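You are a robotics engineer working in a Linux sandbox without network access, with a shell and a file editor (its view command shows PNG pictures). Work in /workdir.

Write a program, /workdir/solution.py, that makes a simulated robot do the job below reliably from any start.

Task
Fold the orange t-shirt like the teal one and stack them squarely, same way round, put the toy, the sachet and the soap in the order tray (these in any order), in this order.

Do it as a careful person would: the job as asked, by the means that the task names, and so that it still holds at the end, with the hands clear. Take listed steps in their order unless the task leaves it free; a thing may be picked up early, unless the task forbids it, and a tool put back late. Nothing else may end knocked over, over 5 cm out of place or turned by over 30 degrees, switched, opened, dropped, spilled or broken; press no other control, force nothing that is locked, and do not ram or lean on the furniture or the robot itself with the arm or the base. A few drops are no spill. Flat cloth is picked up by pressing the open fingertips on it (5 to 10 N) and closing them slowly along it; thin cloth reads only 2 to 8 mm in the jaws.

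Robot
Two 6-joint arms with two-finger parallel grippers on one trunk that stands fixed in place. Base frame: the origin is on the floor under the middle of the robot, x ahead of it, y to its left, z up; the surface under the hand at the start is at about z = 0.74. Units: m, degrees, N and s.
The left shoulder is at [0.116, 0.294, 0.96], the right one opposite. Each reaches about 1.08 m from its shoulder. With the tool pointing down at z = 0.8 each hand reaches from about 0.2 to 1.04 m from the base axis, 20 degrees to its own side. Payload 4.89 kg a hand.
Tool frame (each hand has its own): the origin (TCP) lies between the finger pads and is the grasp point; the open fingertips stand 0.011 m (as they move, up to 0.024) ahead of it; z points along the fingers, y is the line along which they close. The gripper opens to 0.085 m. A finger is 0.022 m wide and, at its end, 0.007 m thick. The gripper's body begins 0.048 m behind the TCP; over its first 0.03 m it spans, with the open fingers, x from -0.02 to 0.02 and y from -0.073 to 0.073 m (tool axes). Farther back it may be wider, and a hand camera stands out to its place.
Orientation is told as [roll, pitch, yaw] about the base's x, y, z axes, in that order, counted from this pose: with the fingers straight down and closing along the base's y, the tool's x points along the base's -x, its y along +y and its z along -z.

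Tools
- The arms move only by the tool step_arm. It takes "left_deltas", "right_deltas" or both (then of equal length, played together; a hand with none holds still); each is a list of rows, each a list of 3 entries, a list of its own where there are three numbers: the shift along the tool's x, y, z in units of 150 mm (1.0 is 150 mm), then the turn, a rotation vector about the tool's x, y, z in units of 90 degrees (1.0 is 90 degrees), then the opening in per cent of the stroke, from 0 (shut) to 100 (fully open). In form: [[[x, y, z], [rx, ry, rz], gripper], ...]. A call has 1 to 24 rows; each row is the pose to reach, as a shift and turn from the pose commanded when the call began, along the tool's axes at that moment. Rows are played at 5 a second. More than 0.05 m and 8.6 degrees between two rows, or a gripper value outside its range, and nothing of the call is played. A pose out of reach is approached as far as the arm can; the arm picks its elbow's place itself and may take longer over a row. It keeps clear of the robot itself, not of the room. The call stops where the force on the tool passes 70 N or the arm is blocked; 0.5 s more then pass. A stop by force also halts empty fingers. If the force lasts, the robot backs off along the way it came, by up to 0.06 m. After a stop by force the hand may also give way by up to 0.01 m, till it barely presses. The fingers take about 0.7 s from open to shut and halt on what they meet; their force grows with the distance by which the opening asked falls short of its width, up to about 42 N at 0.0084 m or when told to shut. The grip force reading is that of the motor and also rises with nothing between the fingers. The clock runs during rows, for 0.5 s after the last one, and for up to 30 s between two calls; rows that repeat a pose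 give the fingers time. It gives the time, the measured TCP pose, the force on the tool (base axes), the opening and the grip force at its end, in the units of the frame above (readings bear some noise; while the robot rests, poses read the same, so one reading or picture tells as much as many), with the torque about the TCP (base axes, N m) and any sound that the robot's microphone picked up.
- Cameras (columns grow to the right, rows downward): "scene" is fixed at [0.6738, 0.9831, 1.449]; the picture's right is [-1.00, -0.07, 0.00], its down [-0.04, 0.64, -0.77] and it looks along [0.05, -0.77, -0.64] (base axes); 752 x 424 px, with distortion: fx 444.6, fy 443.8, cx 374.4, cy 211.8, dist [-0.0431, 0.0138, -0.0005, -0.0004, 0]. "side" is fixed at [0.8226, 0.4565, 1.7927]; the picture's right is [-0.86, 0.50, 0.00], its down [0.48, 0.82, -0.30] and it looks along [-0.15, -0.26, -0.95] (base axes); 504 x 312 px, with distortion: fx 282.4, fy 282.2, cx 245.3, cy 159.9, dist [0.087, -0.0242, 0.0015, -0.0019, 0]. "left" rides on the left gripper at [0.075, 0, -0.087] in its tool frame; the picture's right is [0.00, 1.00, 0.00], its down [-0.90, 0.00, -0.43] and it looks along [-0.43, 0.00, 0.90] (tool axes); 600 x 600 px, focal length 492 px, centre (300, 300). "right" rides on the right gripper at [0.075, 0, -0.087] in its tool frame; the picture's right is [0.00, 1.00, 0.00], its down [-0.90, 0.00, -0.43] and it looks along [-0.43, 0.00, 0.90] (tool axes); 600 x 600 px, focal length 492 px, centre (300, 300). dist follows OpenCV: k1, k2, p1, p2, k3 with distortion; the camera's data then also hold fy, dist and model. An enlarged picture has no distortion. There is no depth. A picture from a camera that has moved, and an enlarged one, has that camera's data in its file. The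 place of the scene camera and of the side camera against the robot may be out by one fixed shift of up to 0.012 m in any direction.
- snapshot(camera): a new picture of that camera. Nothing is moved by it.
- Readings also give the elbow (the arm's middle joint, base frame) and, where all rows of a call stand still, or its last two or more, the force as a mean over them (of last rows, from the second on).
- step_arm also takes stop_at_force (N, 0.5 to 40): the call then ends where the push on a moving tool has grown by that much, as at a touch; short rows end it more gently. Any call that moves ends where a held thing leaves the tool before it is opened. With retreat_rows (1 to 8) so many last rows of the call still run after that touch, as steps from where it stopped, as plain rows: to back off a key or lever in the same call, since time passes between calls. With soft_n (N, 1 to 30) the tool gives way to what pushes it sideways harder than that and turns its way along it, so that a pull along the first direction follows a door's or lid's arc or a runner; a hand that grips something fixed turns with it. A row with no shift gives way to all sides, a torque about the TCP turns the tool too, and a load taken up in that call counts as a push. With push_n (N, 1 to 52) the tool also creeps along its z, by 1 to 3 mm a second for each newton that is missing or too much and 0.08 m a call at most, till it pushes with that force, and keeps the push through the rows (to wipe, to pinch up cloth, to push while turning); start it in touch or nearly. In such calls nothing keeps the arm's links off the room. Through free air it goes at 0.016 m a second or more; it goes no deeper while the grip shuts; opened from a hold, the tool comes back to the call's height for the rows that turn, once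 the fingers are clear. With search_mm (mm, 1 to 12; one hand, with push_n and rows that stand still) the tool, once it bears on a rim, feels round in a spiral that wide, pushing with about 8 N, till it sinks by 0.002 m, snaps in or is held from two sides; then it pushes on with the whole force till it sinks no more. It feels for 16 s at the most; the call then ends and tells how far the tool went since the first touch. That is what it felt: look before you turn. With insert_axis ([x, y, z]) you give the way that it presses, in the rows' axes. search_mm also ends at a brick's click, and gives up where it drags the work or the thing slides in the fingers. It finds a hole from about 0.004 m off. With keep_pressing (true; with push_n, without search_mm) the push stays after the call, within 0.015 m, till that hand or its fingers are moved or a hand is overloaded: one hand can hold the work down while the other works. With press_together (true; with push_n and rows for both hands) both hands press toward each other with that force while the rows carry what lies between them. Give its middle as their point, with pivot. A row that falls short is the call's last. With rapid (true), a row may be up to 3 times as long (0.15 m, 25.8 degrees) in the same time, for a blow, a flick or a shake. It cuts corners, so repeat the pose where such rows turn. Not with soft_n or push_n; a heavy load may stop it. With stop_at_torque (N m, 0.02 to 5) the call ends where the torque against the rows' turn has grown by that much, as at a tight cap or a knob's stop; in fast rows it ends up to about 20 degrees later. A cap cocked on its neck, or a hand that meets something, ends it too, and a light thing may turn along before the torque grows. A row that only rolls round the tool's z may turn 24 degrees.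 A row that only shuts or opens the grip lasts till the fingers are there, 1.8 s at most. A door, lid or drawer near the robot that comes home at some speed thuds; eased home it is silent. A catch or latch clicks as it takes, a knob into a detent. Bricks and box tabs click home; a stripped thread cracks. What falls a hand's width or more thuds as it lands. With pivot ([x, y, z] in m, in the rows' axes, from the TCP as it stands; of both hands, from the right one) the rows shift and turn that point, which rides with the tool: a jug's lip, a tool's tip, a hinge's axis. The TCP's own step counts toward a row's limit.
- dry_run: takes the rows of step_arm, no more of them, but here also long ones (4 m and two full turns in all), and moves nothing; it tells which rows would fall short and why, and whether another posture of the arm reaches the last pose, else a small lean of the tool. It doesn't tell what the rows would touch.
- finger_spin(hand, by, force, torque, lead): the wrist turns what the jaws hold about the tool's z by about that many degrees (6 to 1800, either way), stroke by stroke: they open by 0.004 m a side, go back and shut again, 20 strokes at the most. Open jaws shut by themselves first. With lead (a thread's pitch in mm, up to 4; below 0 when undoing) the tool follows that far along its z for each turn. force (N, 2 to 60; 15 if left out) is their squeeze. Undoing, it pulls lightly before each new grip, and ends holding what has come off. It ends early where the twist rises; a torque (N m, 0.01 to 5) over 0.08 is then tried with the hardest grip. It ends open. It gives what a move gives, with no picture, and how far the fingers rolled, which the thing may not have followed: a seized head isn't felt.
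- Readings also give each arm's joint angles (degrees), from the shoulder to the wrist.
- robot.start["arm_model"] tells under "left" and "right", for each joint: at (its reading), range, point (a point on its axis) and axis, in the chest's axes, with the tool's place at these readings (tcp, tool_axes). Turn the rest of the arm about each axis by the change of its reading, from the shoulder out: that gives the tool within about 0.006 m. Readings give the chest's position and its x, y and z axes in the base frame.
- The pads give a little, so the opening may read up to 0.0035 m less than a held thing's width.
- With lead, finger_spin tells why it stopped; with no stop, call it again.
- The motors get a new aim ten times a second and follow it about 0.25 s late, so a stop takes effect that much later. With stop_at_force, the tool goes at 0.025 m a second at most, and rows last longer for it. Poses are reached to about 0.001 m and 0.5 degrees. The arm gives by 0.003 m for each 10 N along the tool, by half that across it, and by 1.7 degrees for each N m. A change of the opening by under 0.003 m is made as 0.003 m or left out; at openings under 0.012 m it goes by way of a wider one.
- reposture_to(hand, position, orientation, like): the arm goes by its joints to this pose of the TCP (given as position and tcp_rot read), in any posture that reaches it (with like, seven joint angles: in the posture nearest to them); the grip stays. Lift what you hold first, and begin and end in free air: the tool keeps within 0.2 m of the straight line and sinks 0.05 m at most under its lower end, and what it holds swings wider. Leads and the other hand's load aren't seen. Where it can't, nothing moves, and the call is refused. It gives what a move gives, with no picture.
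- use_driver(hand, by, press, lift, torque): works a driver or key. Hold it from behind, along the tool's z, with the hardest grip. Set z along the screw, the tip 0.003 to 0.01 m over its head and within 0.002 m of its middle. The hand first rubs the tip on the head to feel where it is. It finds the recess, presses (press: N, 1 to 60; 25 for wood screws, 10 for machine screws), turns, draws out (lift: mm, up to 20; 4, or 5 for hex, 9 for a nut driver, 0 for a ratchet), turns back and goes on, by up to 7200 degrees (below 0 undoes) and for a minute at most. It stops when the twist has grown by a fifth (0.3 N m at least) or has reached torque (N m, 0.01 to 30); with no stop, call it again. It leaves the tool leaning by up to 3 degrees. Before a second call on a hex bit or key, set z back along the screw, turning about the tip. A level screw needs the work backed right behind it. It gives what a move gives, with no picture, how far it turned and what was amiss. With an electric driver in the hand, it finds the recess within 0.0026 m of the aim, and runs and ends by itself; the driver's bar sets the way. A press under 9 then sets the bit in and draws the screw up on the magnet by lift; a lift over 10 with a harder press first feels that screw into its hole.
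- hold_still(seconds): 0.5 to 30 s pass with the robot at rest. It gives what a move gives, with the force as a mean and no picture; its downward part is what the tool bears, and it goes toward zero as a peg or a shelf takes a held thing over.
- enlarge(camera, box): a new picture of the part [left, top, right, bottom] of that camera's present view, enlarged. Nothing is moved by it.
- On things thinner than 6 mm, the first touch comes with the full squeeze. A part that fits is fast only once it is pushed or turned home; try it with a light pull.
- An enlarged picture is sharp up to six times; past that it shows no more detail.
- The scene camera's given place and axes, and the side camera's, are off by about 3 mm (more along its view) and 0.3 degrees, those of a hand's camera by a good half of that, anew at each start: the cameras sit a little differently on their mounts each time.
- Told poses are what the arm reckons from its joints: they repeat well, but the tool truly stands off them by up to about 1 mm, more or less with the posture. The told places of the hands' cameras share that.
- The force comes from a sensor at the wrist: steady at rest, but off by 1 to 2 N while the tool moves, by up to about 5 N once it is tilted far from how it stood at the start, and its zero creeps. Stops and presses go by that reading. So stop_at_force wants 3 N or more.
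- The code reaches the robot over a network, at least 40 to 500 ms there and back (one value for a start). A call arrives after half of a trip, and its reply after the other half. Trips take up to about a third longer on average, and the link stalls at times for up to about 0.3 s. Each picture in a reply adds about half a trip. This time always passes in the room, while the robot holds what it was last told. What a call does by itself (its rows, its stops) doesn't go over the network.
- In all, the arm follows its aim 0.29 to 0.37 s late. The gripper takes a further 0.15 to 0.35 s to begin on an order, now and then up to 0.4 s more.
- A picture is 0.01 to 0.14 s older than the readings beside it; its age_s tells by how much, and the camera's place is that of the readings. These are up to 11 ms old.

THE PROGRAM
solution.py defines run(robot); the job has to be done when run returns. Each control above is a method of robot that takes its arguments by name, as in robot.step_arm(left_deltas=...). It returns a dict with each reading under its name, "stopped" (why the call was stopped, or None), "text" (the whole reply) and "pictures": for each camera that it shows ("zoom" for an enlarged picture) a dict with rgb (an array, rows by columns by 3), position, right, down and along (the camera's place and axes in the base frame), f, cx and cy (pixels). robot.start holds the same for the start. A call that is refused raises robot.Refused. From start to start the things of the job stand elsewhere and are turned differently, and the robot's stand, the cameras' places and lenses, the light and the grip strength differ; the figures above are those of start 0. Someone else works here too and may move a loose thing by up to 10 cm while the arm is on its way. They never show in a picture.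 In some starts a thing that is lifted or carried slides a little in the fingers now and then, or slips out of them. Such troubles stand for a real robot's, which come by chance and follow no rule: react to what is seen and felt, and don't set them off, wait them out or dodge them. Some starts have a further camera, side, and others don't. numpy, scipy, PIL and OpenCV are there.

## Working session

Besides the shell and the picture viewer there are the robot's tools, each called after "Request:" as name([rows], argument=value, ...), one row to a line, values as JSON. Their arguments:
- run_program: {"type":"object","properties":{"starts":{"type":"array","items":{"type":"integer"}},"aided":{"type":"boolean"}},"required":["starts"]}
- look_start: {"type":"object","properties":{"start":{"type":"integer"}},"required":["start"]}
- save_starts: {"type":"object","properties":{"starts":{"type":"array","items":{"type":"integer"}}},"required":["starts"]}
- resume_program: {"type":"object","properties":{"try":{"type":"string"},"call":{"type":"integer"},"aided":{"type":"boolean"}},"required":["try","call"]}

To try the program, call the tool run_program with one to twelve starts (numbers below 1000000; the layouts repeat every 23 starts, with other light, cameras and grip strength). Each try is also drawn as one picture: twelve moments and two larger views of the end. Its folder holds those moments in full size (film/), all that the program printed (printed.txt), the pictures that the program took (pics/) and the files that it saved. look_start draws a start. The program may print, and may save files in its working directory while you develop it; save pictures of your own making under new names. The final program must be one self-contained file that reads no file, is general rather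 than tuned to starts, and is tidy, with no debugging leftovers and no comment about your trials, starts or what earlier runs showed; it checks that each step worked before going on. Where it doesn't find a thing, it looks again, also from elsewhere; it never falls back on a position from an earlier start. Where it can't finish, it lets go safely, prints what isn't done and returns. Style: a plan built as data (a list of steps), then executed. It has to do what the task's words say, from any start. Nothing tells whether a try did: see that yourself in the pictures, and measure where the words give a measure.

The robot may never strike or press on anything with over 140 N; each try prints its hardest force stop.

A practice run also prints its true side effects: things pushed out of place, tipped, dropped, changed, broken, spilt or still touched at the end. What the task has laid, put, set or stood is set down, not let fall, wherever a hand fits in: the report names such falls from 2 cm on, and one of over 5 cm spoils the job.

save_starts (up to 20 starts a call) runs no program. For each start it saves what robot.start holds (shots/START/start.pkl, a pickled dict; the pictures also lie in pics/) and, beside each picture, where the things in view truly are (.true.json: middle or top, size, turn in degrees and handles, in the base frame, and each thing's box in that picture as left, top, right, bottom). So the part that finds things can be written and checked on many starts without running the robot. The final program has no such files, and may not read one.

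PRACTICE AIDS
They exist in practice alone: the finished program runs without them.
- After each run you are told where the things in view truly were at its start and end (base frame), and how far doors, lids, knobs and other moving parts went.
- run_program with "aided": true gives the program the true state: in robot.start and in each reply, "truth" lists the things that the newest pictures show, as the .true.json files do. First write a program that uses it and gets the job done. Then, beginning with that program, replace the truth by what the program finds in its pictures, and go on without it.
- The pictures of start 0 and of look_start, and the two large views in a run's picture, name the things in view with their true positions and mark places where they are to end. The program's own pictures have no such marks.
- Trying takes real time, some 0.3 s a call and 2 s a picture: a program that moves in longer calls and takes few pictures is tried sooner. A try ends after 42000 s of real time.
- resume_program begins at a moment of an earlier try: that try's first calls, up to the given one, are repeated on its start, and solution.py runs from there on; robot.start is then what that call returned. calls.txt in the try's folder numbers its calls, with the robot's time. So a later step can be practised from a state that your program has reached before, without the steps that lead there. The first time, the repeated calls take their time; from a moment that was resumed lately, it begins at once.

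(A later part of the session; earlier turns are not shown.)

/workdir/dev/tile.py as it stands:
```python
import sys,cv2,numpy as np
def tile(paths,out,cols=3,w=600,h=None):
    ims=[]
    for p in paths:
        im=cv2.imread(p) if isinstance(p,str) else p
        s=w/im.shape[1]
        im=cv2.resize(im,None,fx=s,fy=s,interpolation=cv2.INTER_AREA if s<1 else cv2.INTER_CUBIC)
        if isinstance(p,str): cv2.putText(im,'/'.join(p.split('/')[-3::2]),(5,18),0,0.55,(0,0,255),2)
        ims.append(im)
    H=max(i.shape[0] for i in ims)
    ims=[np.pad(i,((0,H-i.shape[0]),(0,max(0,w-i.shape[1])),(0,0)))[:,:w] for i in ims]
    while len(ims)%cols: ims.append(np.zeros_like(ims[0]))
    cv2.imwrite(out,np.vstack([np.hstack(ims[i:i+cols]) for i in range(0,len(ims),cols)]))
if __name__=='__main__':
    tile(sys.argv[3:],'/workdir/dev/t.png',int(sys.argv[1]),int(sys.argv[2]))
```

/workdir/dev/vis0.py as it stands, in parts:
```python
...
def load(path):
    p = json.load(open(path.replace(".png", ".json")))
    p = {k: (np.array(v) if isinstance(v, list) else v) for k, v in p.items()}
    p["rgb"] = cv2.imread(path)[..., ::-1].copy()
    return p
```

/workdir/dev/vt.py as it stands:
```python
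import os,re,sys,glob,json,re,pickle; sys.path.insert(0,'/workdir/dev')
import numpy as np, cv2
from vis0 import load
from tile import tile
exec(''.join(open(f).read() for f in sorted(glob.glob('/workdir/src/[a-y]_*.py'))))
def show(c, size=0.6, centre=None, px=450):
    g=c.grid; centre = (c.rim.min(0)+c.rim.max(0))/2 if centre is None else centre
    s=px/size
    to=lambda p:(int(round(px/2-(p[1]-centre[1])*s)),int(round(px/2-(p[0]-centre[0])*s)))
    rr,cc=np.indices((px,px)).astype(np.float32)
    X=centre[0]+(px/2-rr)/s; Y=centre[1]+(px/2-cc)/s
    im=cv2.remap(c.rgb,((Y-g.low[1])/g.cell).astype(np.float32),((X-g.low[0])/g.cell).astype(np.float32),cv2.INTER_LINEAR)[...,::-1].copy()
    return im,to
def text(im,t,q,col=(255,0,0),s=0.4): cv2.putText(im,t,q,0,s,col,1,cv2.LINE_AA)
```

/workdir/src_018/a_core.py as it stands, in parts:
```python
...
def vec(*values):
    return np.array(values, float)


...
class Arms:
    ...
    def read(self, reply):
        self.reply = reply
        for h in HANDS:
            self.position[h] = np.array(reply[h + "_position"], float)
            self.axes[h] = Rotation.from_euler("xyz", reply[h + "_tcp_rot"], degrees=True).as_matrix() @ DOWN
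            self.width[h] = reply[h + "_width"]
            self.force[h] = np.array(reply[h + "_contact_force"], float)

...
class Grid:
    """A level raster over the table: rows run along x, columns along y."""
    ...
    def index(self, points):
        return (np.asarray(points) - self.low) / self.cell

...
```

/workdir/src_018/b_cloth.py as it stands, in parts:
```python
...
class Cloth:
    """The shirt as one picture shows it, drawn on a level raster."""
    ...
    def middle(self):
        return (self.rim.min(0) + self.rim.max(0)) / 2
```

View /workdir/dev/t1.png

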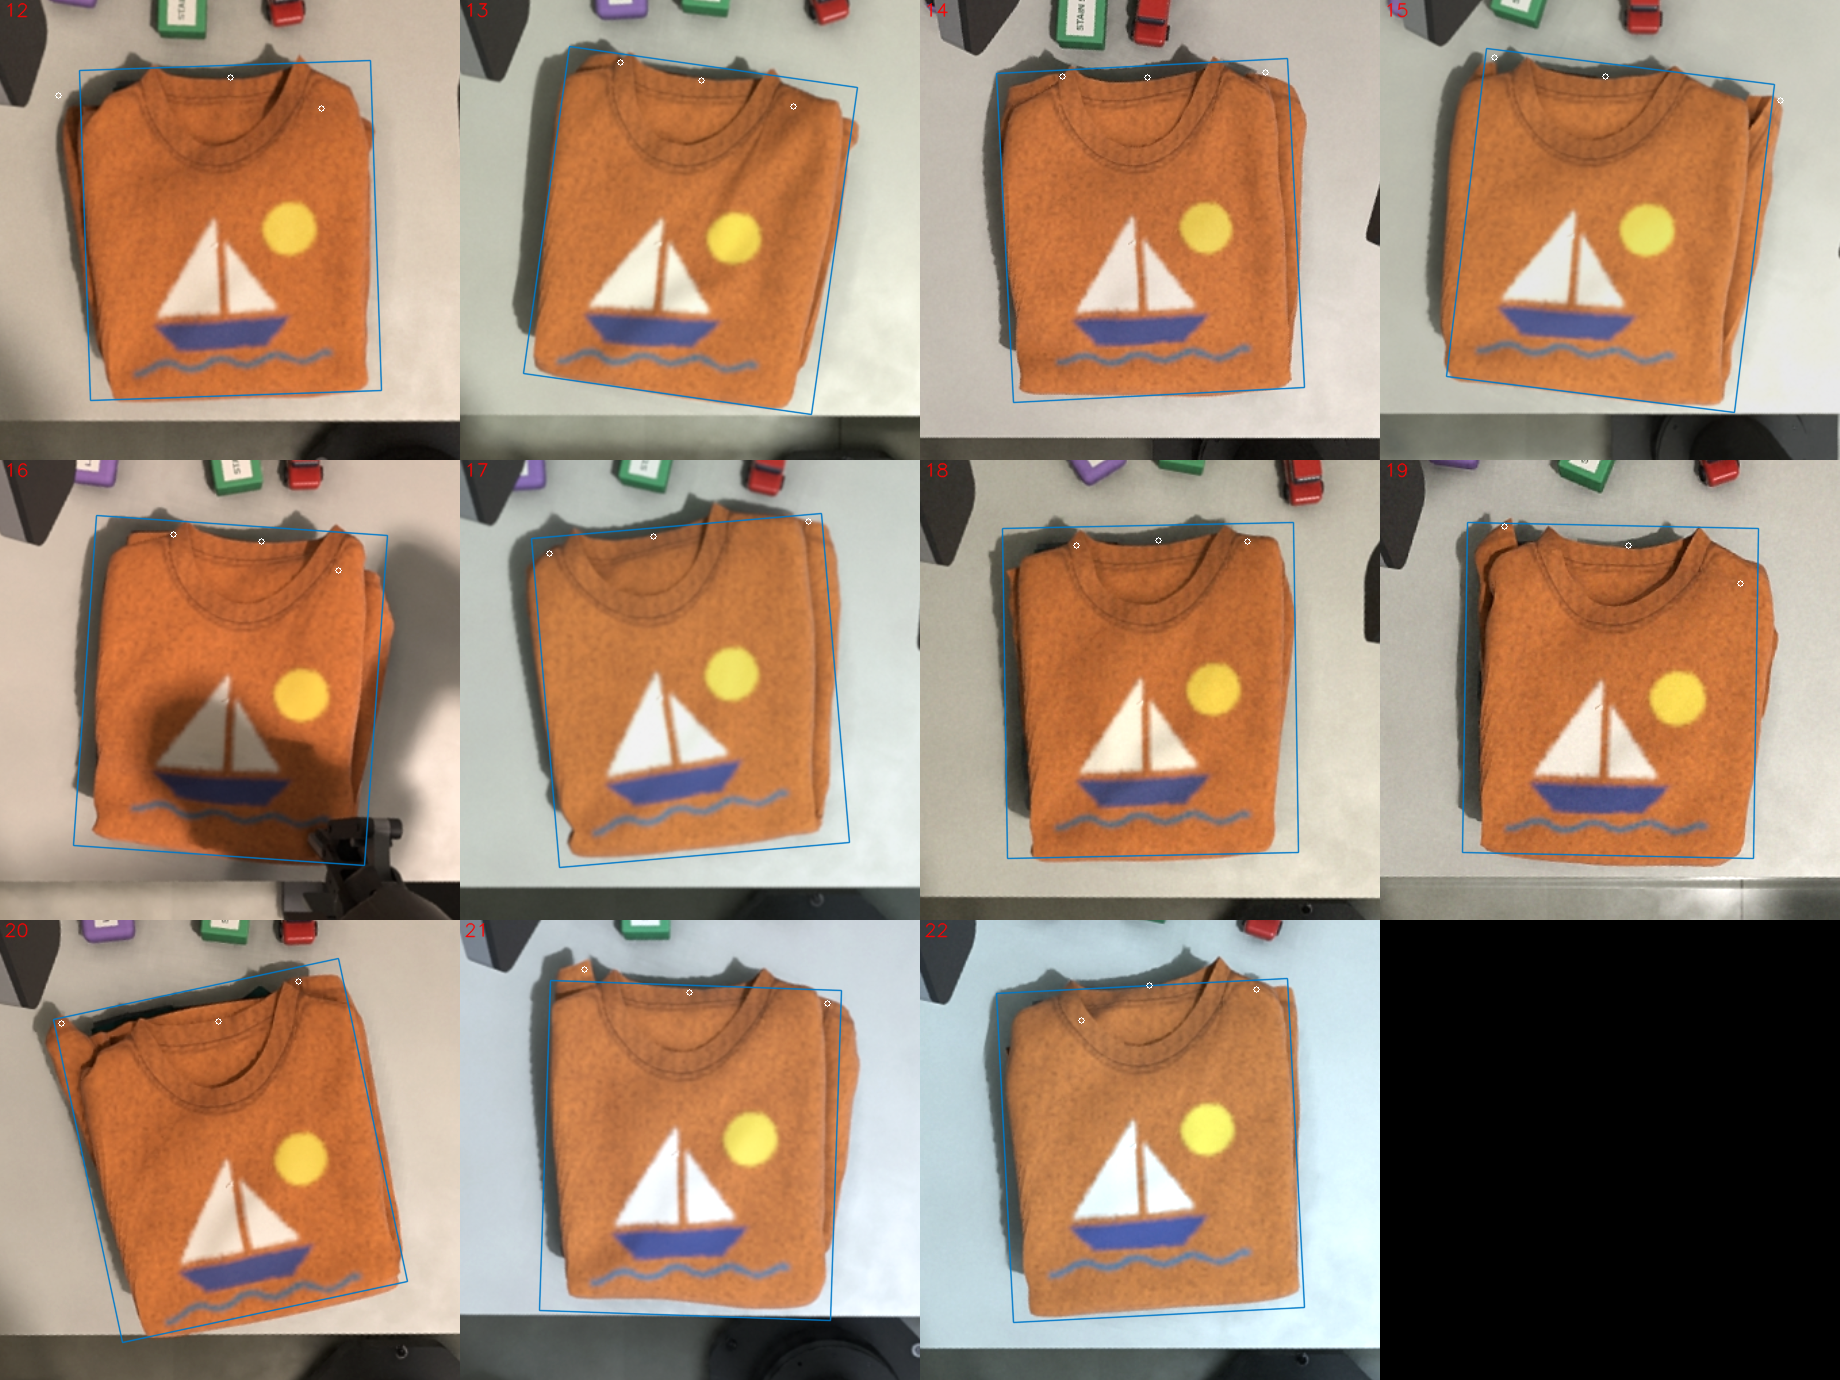

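```bash
cd /workdir; cat > dev/pk.py <<'EOF'
# pk.py RUN: last strip and last packet of each start
exec(open('/workdir/dev/vt.py').read())
G=Grid((0.1,-0.9),(1.2,0.5),0.001)
ims=[];ims2=[]
for d in sorted(glob.glob(f'/workdir/runs/{sys.argv[1]}_start*')):
    R=[f for f in sorted(glob.glob(d+'/pics/*_right.png'))[1:] if load(f)['position'][2]>1.35]
    for f,z,size,L in ((R[-1],0.755,0.34,ims),(R[-2],0.748,0.55,ims2)):
        c=Cloth(load(f),G,z); im,to=show(c,size,px=460); im=np.clip(im*(215/np.percentile(im[...,2],85)),0,255).astype(np.uint8)
        text(im,d.split('start')[1],(4,16),(0,0,255),0.6); L.append(im)
tile(ims,'/workdir/dev/t.png',4,460); tile(ims2,'/workdir/dev/t2.png',4,460)
EOF
python3 dev/pk.py 018; ls shots | head -3; python3 - <<'EOF'
import json,glob
f=sorted(glob.glob('/workdir/shots/0/**/*.true.json',recursive=True))[0]
t=json.load(open(f))
print(json.dumps(t)[:2500])
EOF
```

```text
0
1
10
{"time_s": 0.0, "things": [{"name": "orange t-shirt", "centre": [0.605, 0.025, 0.765], "corners": [[0.502, -0.037, 0.752], [0.597, -0.086, 0.756], [0.728, 0.11, 0.744], [0.606, 0.152, 0.756]], "top_z": 0.824, "own_corners": [[0.521, 0.04, 0.742], [0.597, -0.007, 0.754], [0.602, 0.127, 0.741], [0.576, -0.044, 0.741]], "lies_open": 0.19, "neck": [0.686, 0.099, 0.743]}, {"name": "toy", "centre": [0.784, 0.342, 0.753], "size": [0.068, 0.031, 0.026], "yaw": 2.0, "tilt": 0, "foot_top_z": [0.74, 0.766], "box": [159, 452, 199, 510]}, {"name": "order tray", "top": [0.928, 0.478, 0.744], "size": [0.144, 0.144], "yaw": -66.0}, {"name": "sachet", "centre": [0.765, 0.548, 0.749], "size": [0.06, 0.042, 0.018], "yaw": 30.0, "tilt": 0, "foot_top_z": [0.74, 0.758], "box": [357, 436, 419, 497]}, {"name": "soap", "centre": [0.777, 0.44, 0.751], "size": [0.062, 0.038, 0.022], "yaw":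 -22.0, "tilt": 0, "foot_top_z": [0.74, 0.762], "box": [249, 443, 307, 512]}, {"name": "folded teal t-shirt", "centre": [0.56, 0.447, 0.771], "size": [0.215, 0.244, 0.021], "yaw": -87.0, "tilt": 0, "foot_top_z": [0.761, 0.781], "box": [130, 118, 416, 411]}, {"name": "folded grey t-shirt", "centre": [0.565, 0.454, 0.75], "size": [0.215, 0.244, 0.021], "yaw": -90.0, "tilt": 0, "foot_top_z": [0.74, 0.761], "box": [408, 138, 420, 294]}]}
```

View /workdir/dev/t.png

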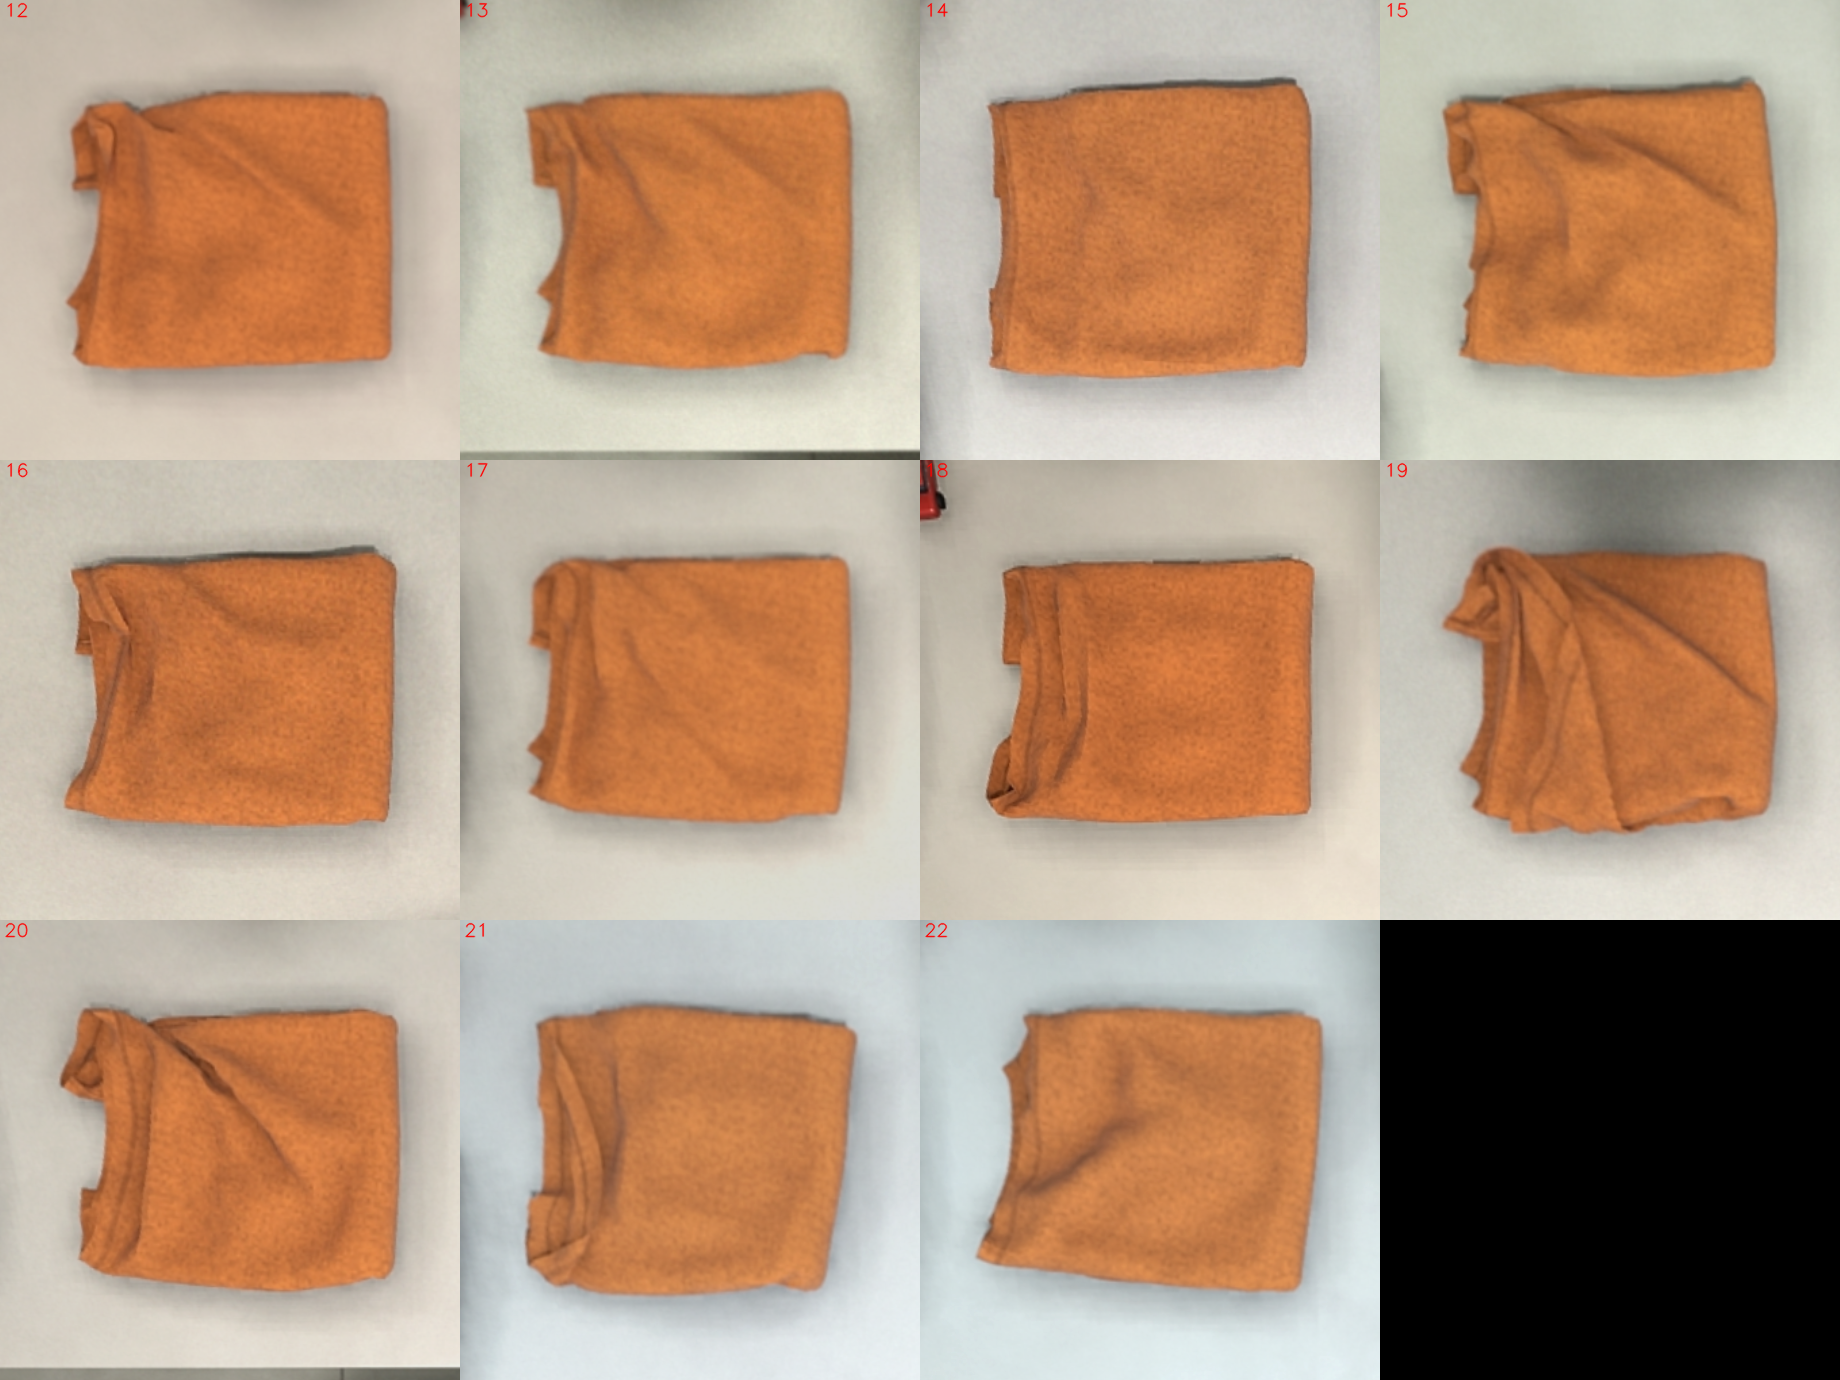

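View /workdir/dev/t2.png

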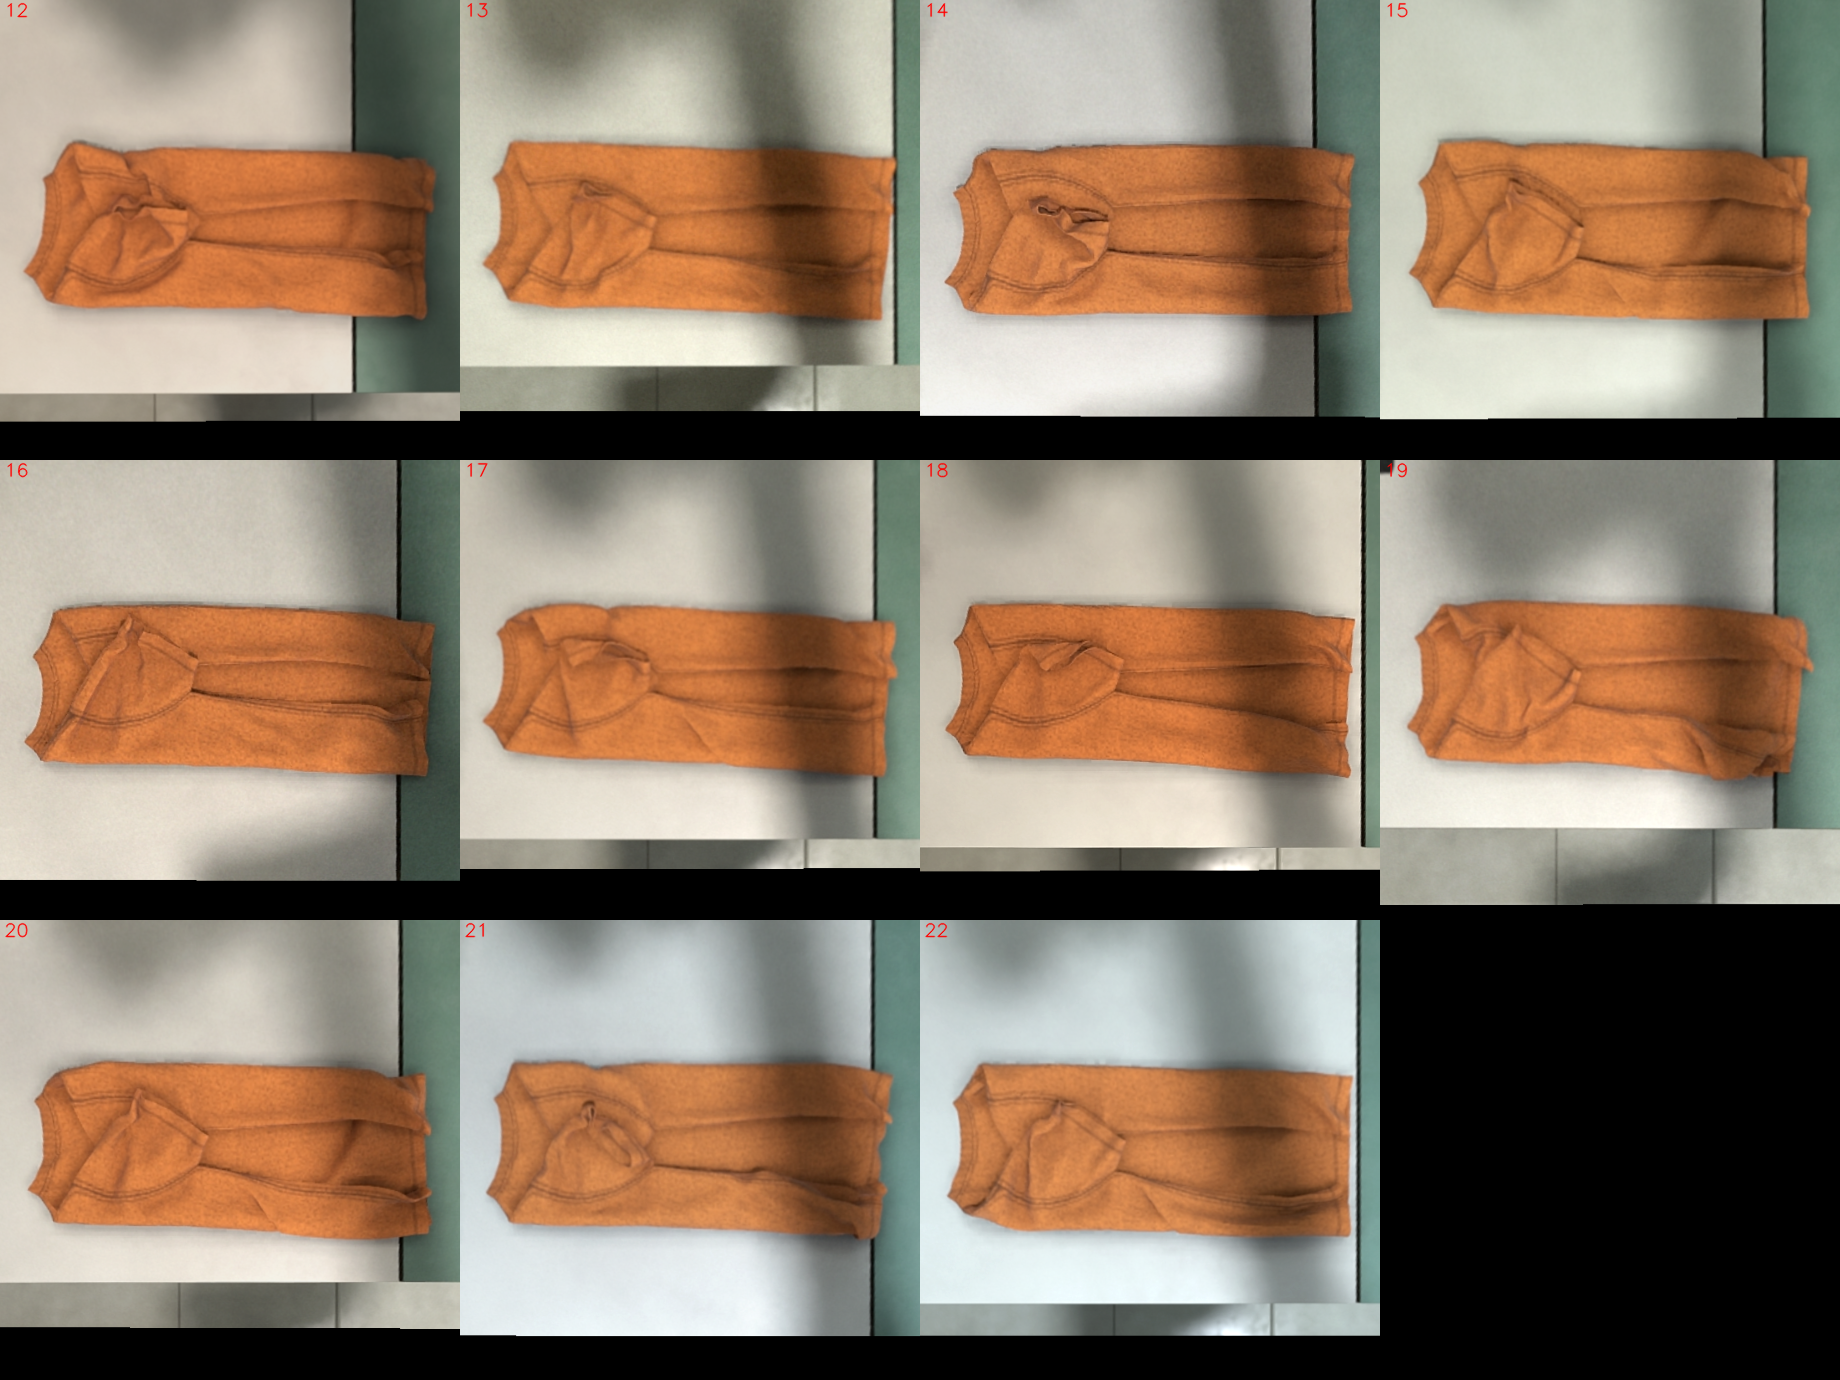

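```bash
cd /workdir; for r in 016 017 018; do for d in runs/${r}_start*; do echo $d $(stat -c '%y' $d/solution.py | cut -c12-19) $(stat -c '%y' $(ls $d/pics/*.png | head -1) | cut -c12-19) $(stat -c '%y' $d/printed.txt | cut -c12-19) calls $(wc -l < $d/calls.txt) $(tail -1 $d/calls.txt | cut -c1-50); done; done; stat -c '%y %n' dev/solution_018.py src_017 src_018 runs/011_start2/printed.txt; cat runs/018_start13/calls.txt | cut -c1-110
```

```text
runs/016_start100 18:58:51 00:00:00 20:56:39 calls 171 171 285.8 s step_arm
runs/016_start101 18:58:49 00:00:00 21:17:41 calls 154 154 307.4 s step_arm
runs/016_start102 18:59:22 00:00:00 21:40:50 calls 200 200 346.7 s step_arm
runs/016_start103 18:58:50 00:00:00 20:32:24 calls 140 140 217.3 s step_arm
runs/016_start92 18:59:23 00:00:00 22:11:25 calls 252 252 509.1 s step_arm
runs/016_start93 18:59:21 00:00:00 21:05:24 calls 194 194 305.0 s step_arm
runs/016_start94 18:59:22 00:00:00 22:33:24 calls 271 271 536.2 s step_arm
runs/016_start95 18:59:18 00:00:00 20:42:24 calls 157 157 273.3 s step_arm
runs/016_start96 18:58:50 00:00:00 20:43:00 calls 158 158 282.1 s step_arm
runs/016_start97 18:58:51 00:00:00 20:52:25 calls 147 147 257.3 s step_arm
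runs/016_start98 18:58:50 00:00:00 22:31:18 calls 301 301 536.9 s step_arm
runs/016_start99 18:59:21 00:00:00 21:26:48 calls 157 157 301.0 s step_arm
runs/017_start115 00:26:24 00:00:00 01:51:43 calls 140 140 244.8 s step_arm
runs/017_start116 00:26:22 00:00:00 01:53:20 calls 148 148 249.8 s step_arm
runs/017_start117 00:26:23 00:00:00 02:15:40 calls 172 172 353.6 s step_arm
runs/017_start118 00:26:21 00:00:00 02:01:17 calls 212 212 413.4 s step_arm
runs/017_start119 00:25:42 00:00:00 02:55:56 calls 220 220 434.4 s step_arm
runs/017_start120 00:25:42 00:00:00 01:48:53 calls 146 146 263.6 s step_arm
runs/017_start121 00:26:24 00:00:00 02:16:20 calls 177 177 326.2 s step_arm
runs/017_start122 00:25:42 00:00:00 02:15:35 calls 180 180 314.7 s step_arm
runs/017_start123 00:26:22 00:00:00 01:51:08 calls 149 149 280.5 s step_arm
runs/017_start124 00:25:42 00:00:00 02:17:09 calls 177 177 316.1 s step_arm
runs/017_start125 00:25:41 00:00:00 01:47:30 calls 140 140 223.6 s step_arm
runs/017_start126 00:25:41 00:00:00 01:47:19 calls 142 142 245.5 s step_arm
runs/018_start12 03:28:06 00:00:00 05:16:24 calls 141 141 256.4 s step_arm
runs/018_start13 03:28:10 00:00:00 05:12:08 calls 139 139 227.0 s step_arm
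runs/018_start14 03:28:10 00:00:00 05:42:12 calls 159 159 310.3 s step_arm
runs/018_start15 03:28:07 00:00:00 04:55:38 calls 141 141 239.1 s step_arm
runs/018_start16 03:27:38 00:00:00 05:48:12 calls 197 197 344.1 s step_arm
runs/018_start17 03:27:38 00:00:00 05:19:49 calls 141 141 235.9 s step_arm
runs/018_start18 03:27:40 00:00:00 05:12:51 calls 138 138 266.7 s step_arm
runs/018_start19 03:27:40 00:00:00 05:22:53 calls 138 138 239.9 s step_arm
runs/018_start20 03:28:06 00:00:00 05:08:51 calls 137 137 265.1 s step_arm
runs/018_start21 03:27:38 00:00:00 05:17:54 calls 141 141 290.0 s step_arm
runs/018_start22 03:27:39 00:00:00 05:23:11 calls 140 140 239.7 s step_arm
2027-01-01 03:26:05.232036841 +0000 dev/solution_018.py
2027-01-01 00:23:22.818432729 +0000 src_017
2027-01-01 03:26:05.158013297 +0000 src_018
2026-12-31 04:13:18.786610967 +0000 runs/011_start2/printed.txt
1 1.1 s step_arm
2 2.3 s step_arm
3 2.4 s snapshot
4 3.4 s step_arm
5 3.5 s snapshot
6 5.9 s step_arm
7 6.0 s snapshot
8 8.6 s step_arm
9 8.7 s snapshot
10 12.2 s step_arm
11 12.3 s snapshot
12 12.4 s snapshot
13 19.4 s step_arm
14 22.2 s step_arm
15 26.3 s step_arm
16 32.4 s step_arm
17 36.5 s step_arm
18 38.8 s step_arm
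19 39.9 s step_arm
20 42.9 s step_arm
21 43.0 s snapshot
22 46.5 s step_arm
23 46.5 s snapshot
24 46.7 s snapshot
25 53.7 s step_arm
26 60.2 s step_arm
27 62.7 s step_arm
28 67.1 s step_arm
29 72.7 s step_arm
30 75.3 s step_arm
31 76.8 s step_arm
32 78.0 s step_arm
33 80.2 s step_arm
34 80.2 s snapshot
35 83.1 s step_arm
36 83.2 s snapshot
37 83.3 s snapshot
38 85.9 s step_arm
39 87.8 s step_arm
40 91.2 s step_arm
41 92.7 s step_arm
42 94.2 s step_arm
43 97.3 s step_arm
44 97.3 s snapshot
45 100.5 s step_arm
46 100.5 s snapshot
47 100.7 s snapshot
48 103.5 s step_arm
49 105.8 s step_arm
50 110.4 s step_arm
51 111.9 s step_arm
52 113.4 s step_arm
53 115.3 s step_arm
54 115.4 s snapshot
55 116.9 s step_arm
56 116.9 s snapshot
57 119.0 s step_arm
58 119.1 s snapshot
59 119.3 s snapshot
60 122.7 s step_arm
61 125.2 s step_arm
62 128.6 s step_arm
63 130.2 s hold_still
64 133.8 s step_arm
65 136.2 s step_arm
66 137.7 s step_arm
67 140.7 s step_arm
68 142.4 s step_arm
69 142.5 s snapshot
70 143.5 s step_arm
71 144.7 s step_arm
72 144.8 s snapshot
73 146.5 s step_arm
74 146.6 s snapshot
75 149.2 s step_arm
76 149.2 s snapshot
77 151.1 s step_arm
78 151.1 s snapshot
79 153.1 s step_arm
80 155.0 s step_arm
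81 156.3 s step_arm
82 157.6 s step_arm
83 159.9 s step_arm
84 162.3 s step_arm
85 163.5 s step_arm
86 164.6 s step_arm
87 166.5 s step_arm
88 166.6 s snapshot
89 167.7 s step_arm
90 168.6 s step_arm
91 168.7 s snapshot
92 171.3 s step_arm
93 171.3 s snapshot
94 173.8 s step_arm
95 173.9 s snapshot
96 175.8 s step_arm
97 177.8 s step_arm
98 179.1 s step_arm
99 181.0 s step_arm
100 182.3 s step_arm
101 184.5 s step_arm
102 186.8 s step_arm
103 188.5 s step_arm
104 189.6 s step_arm
105 191.7 s step_arm
106 191.8 s snapshot
107 192.9 s step_arm
108 194.6 s step_arm
109 194.7 s snapshot
110 196.4 s step_arm
111 196.5 s snapshot
112 198.9 s step_arm
113 199.0 s snapshot
114 201.9 s step_arm
115 203.8 s step_arm
116 205.1 s step_arm
117 206.3 s step_arm
118 208.4 s step_arm
119 210.9 s step_arm
120 212.2 s step_arm
121 213.3 s step_arm
122 215.2 s step_arm
123 215.2 s snapshot
124 216.3 s step_arm
125 217.2 s step_arm
126 217.3 s snapshot
127 218.4 s step_arm
128 218.5 s snapshot
129 219.6 s step_arm
130 220.5 s step_arm
131 220.6 s snapshot
132 221.6 s step_arm
133 221.7 s snapshot
134 222.8 s step_arm
135 223.7 s step_arm
136 223.8 s snapshot
137 224.8 s step_arm
138 224.9 s snapshot
139 227.0 s step_arm
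```

```bash
cd /workdir; grep -n "HEM_BITE, \|^HEM_BEYOND\|HEM_BITE =" src_0*/*.py; for v in 014 015 016 017; do echo == $v; sed -n '/^def fold_in_half/,/^def stack/p' src_$v/f_fold.py; done; grep -n "def closing" -A9 src_015/c_hands.py | tail -12; cat dev/seq.py | head -30; ls runs/018_start19/pics | head -80 | tr '\n' ' '
```

```text
src_012/f_fold.py:112:    hold = take_at(job.arms, (end_pinches(cloth, frame, -frame.along, "right", HEM_BITE, 0.004, tilt) for tilt in (HEM_TILT, 6, 0, -8)))
src_013/f_fold.py:5:HEM_BITE, FOLD_BITE = 0.028, 0.03
src_013/f_fold.py:6:HEM_BEYOND = 0.008
src_013/f_fold.py:130:    hold = take_at(job.arms, (end_pinches(cloth, frame, "right", HEM_BITE, 0.004, tilt) for tilt in (20, 6, 0, -8)))
src_014/f_fold.py:5:HEM_BITE, FOLD_BITE = 0.028, 0.03
src_014/f_fold.py:6:HEM_BEYOND = 0.008
src_014/f_fold.py:127:    hold = take_at(job.arms, (end_pinches(cloth, frame, "right", HEM_BITE, 0.004, tilt) for tilt in (20, 6, 0, -8)))
src_015/f_fold.py:5:HEM_BITE, FOLD_BITE = 0.028, 0.03
src_015/f_fold.py:6:HEM_BEYOND = 0.008
src_015/f_fold.py:134:    hold = take_at(job.arms, (end_pinches(cloth, frame, "right", HEM_BITE, 0.004, tilt) for tilt in (20, 6, 0, -8)))
src_016/f_fold.py:5:HEM_BITE, FOLD_BITE = 0.028, 0.03
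src_016/f_fold.py:6:HEM_BEYOND = 0.006
src_016/f_fold.py:134:    hold = take_at(job.arms, (end_pinches(cloth, frame, "right", HEM_BITE, 0.004, tilt) for tilt in (20, 6, 0, -8)))
src_017/f_fold.py:5:HEM_BITE, FOLD_BITE = 0.028, 0.03
src_017/f_fold.py:6:HEM_BEYOND = 0.014
src_017/f_fold.py:137:    hold = take_at(job.arms, (end_pinches(cloth, frame, "right", HEM_BITE, 0.004, tilt) for tilt in (20, 6, 0, -8)))
src_018/f_fold.py:5:HEM_BITE, FOLD_BITE = 0.028, 0.03
src_018/f_fold.py:6:HEM_BEYOND = 0.014
src_018/f_fold.py:143:    hold = take_at(job.arms, (end_pinches(cloth, frame, "right", HEM_BITE, 0.004, tilt) for tilt in (20, 6, 0, -8)))
== 014
def fold_in_half(job):
    """Takes the strip by its hem and lays the hem on the collar."""
    cloth, frame = job.cloth, job.frame
    collar = cloth.collar(frame.along)
    goal = (job.length / 2 - 0.008 if collar is None else frame.read(collar)[0].mean()) + HEM_BEYOND - HEM_BITE + 0.003
    hold = take_at(job.arms, (end_pinches(cloth, frame, "right", HEM_BITE, 0.004, tilt) for tilt in (20, 6, 0, -8)))
    runs, grips = read_grips(frame, hold)
    aside = frame.read(sum(sides_near(cloth, frame, frame.along)) / 2)[1] - np.mean(list(grips.values()))

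    def station(part, height):
        return {h: at(frame.place(runs[h] + part * (goal - runs[h]), grips[h] + part * aside), TABLE + height) for h in HANDS}

    hold.carry(station(0.02, 0.035), station(0.2, 0.12), station(0.5, 0.17), station(0.78, 0.125), station(0.95, 0.055), station(1.0, 0.018),
               step=0.04, lean=UPRIGHT)
    hold.let_go(0.012 * frame.along)


def stack(job):
== 015
def fold_in_half(job):
    """Takes the strip by its hem and lays the hem on the collar."""
    cloth, frame = job.cloth, job.frame
    collar = cloth.collar(frame.along)
    goal = (job.length / 2 - 0.008 if collar is None else frame.read(collar)[0].mean()) + HEM_BEYOND - HEM_BITE + 0.003
    hold = take_at(job.arms, (end_pinches(cloth, frame, "right", HEM_BITE, 0.004, tilt) for tilt in (20, 6, 0, -8)))
    runs, grips = read_grips(frame, hold)
    aside = frame.read(sum(sides_near(cloth, frame, frame.along)) / 2)[1] - np.mean(list(grips.values()))

    def station(part, height):
        return {h: at(frame.place(runs[h] + part * (goal - runs[h]), grips[h] + part * aside), TABLE + height) for h in HANDS}

    hold.carry(station(0.02, 0.035), station(0.2, 0.12), station(0.5, 0.17), station(0.78, 0.125), station(0.95, 0.055), station(1.0, 0.018),
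               step=0.04, lean=UPRIGHT)
    hold.let_go(0.012 * frame.along)


def stack(job):
== 016
def fold_in_half(job):
    """Takes the strip by its hem and lays the hem on the collar."""
    cloth, frame = job.cloth, job.frame
    collar = cloth.collar(frame.along)
    goal = (job.length / 2 - 0.008 if collar is None else frame.read(collar)[0].mean()) + HEM_BEYOND - HEM_BITE + 0.003
    hold = take_at(job.arms, (end_pinches(cloth, frame, "right", HEM_BITE, 0.004, tilt) for tilt in (20, 6, 0, -8)))
    runs, grips = read_grips(frame, hold)
    aside = frame.read(sum(sides_near(cloth, frame, frame.along)) / 2)[1] - np.mean(list(grips.values()))

    def station(part, height):
        return {h: at(frame.place(runs[h] + part * (goal - runs[h]), grips[h] + part * aside), TABLE + height) for h in HANDS}

    hold.carry(station(0.02, 0.035), station(0.2, 0.12), station(0.5, 0.17), station(0.78, 0.125), station(0.95, 0.055), station(1.0, 0.018),
               step=0.04, lean=UPRIGHT)
    hold.let_go(0.012 * frame.along)


def stack(job):
== 017
def fold_in_half(job):
    """Takes the strip by its hem and lays the hem on the collar."""
    cloth, frame = job.cloth, job.frame
    collar = cloth.collar(frame.along)
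    goal = (job.length / 2 - 0.008 if collar is None else frame.read(collar)[0].mean()) + HEM_BEYOND - HEM_BITE + 0.003
    hold = take_at(job.arms, (end_pinches(cloth, frame, "right", HEM_BITE, 0.004, tilt) for tilt in (20, 6, 0, -8)))
    runs, grips = read_grips(frame, hold)
    aside = frame.read(sum(sides_near(cloth, frame, frame.along)) / 2)[1] - np.mean(list(grips.values()))

    def station(part, height):
        return {h: at(frame.place(runs[h] + part * (goal - runs[h]), grips[h] + part * aside), TABLE + height) for h in HANDS}

    hold.carry(station(0.02, 0.035), station(0.2, 0.12), station(0.5, 0.17), station(0.78, 0.125), station(0.95, 0.055), station(1.0, 0.018),
               step=0.04, lean=UPRIGHT)
    hold.let_go(0.012 * frame.along)


def stack(job):
73-        tips = at(self.spot(), TABLE + self.height)
--
117:    def closing(self):
118-        axes, route = tipped(self.yaw, self.lean), [(None, None, None)]
119-        for part in (0.2, 0.4, 0.6, 0.8, 1.0):
120-            tips = at(self.spot() + part * (self.grip() - self.spot()), TABLE + self.height + part ** 3 * self.thickness / 2)
121-            route.append((tcp_over(tips, axes, (1 - part) * self.opening), axes, (1 - part) * self.opening))
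122-        return route + [(None, None, 0.0)]
123-
124-    def deepen(self):
125-        self.height -= 0.0007
126-
# seq.py RUN cols px slice starts... : each round's view with tips and the chosen hold
exec(open('/workdir/dev/vt.py').read())
run=sys.argv[1]; cols,px=map(int,sys.argv[2:4]); sel=eval('slice('+sys.argv[4]+')'); ims=[]
for s in sys.argv[5:]:
    d=f'/workdir/runs/{run}_start{s}'; cnt=0; want=[]
    for l in open(d+'/log.txt'):
        if re.match(r'\[\d+\] snapshot right',l): cnt+=1
        if l.startswith('HOLD'): want.append((cnt,l.split()[1],eval(re.search(r'\[\[.*?\]\]',l).group(0))))
    for n,kind,P in want[sel]:
        f=sorted(glob.glob(d+'/pics/*_right.png'))[n]
        c=Cloth(load(f),WORK,0.743); im,to=show(c,0.62,px=px); im=np.clip(im*(215/np.percentile(im[...,2],85)),0,255).astype(np.uint8)
        text(im,f'{s}:{f.split("/")[-1][:3]} {kind} {c.area:.3f}',(4,14),(0,0,255),0.45)
        for t in c.tips(): cv2.circle(im,to(t.point),2,(255,0,0),-1)
        for p,k in zip(P,'LR'): cv2.circle(im,to(p),7,(0,160,0),1); text(im,k,(to(p)[0]+7,to(p)[1]),(0,120,0))
        ims.append(im)
tile(ims,'/workdir/dev/t.png',cols,px)
000_left.json 000_left.png 000_right.json 000_right.png 000_scene.json 000_scene.png 000_side.json 000_side.png 003_left.json 003_left.png 005_left.json 005_left.png 008_right.json 008_right.png 010_right.json 010_right.png 013_left.json 013_left.png 014_right.json 014_right.png 030_right.json 030_right.png 033_left.json 033_left.png 034_right.json 034_right.png 047_right.json 047_right.png 049_left.json 049_left.png 050_right.json 050_right.png 060_right.json 060_right.png 062_left.json 062_left.png 063_right.json 063_right.png 071_right.json 071_right.png 073_left.json 073_left.png 076_left.json 076_left.png 077_right.json 077_right.png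 090_left.json 090_left.png 093_left.json 093_left.png 095_left.json 095_left.png 098_left.json 098_left.png 100_left.json 100_left.png 112_left.json 112_left.png 115_left.json 115_left.png 117_left.json 117_left.png 119_left.json 119_left.png 132_left.json 132_left.png 135_left.json 135_left.png 137_left.json 137_left.png 139_left.json 139_left.png 150_left.json 150_left.png 154_left.json 154_left.png 156_left.json 156_left.png 159_left.json 159_left.png 
```

```bash
cd /workdir; cat > dev/hem.py <<'EOF'
exec(open('/workdir/dev/vt.py').read())
G=Grid((0.3,-0.7),(0.9,0.0),0.0005)
ims=[]
for d in sorted(glob.glob(f'/workdir/runs/{sys.argv[1]}_start*')):
    allR=sorted(glob.glob(d+'/pics/*_right.png'))
    R=[f for f in allR[1:] if load(f)['position'][2]>1.35]
    f=allR[allR.index(R[-2])+1]; n=len(allR[allR.index(R[-2])+1:allR.index(R[-1])])
    c=Cloth(load(R[-2]),G,0.745); ctr=vec(c.middle()[0]+0.04,c.rim[:,1].min()+0.02)
    c=Cloth(load(f),G,0.745); im,to=show(c,0.16,ctr,px=460); im=np.clip(im*(215/np.percentile(im[...,2],85)),0,255).astype(np.uint8)
    text(im,d.split('start')[1]+f' n={n}',(4,16),(0,0,255),0.6); ims.append(im)
tile(ims,'/workdir/dev/t.png',4,460)
EOF
python3 dev/hem.py 018; python3 dev/pk.py 017 2>&1 | tail -2; cp dev/t.png dev/t1.png; python3 dev/hem.py 018
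```

```text
(no output)
```

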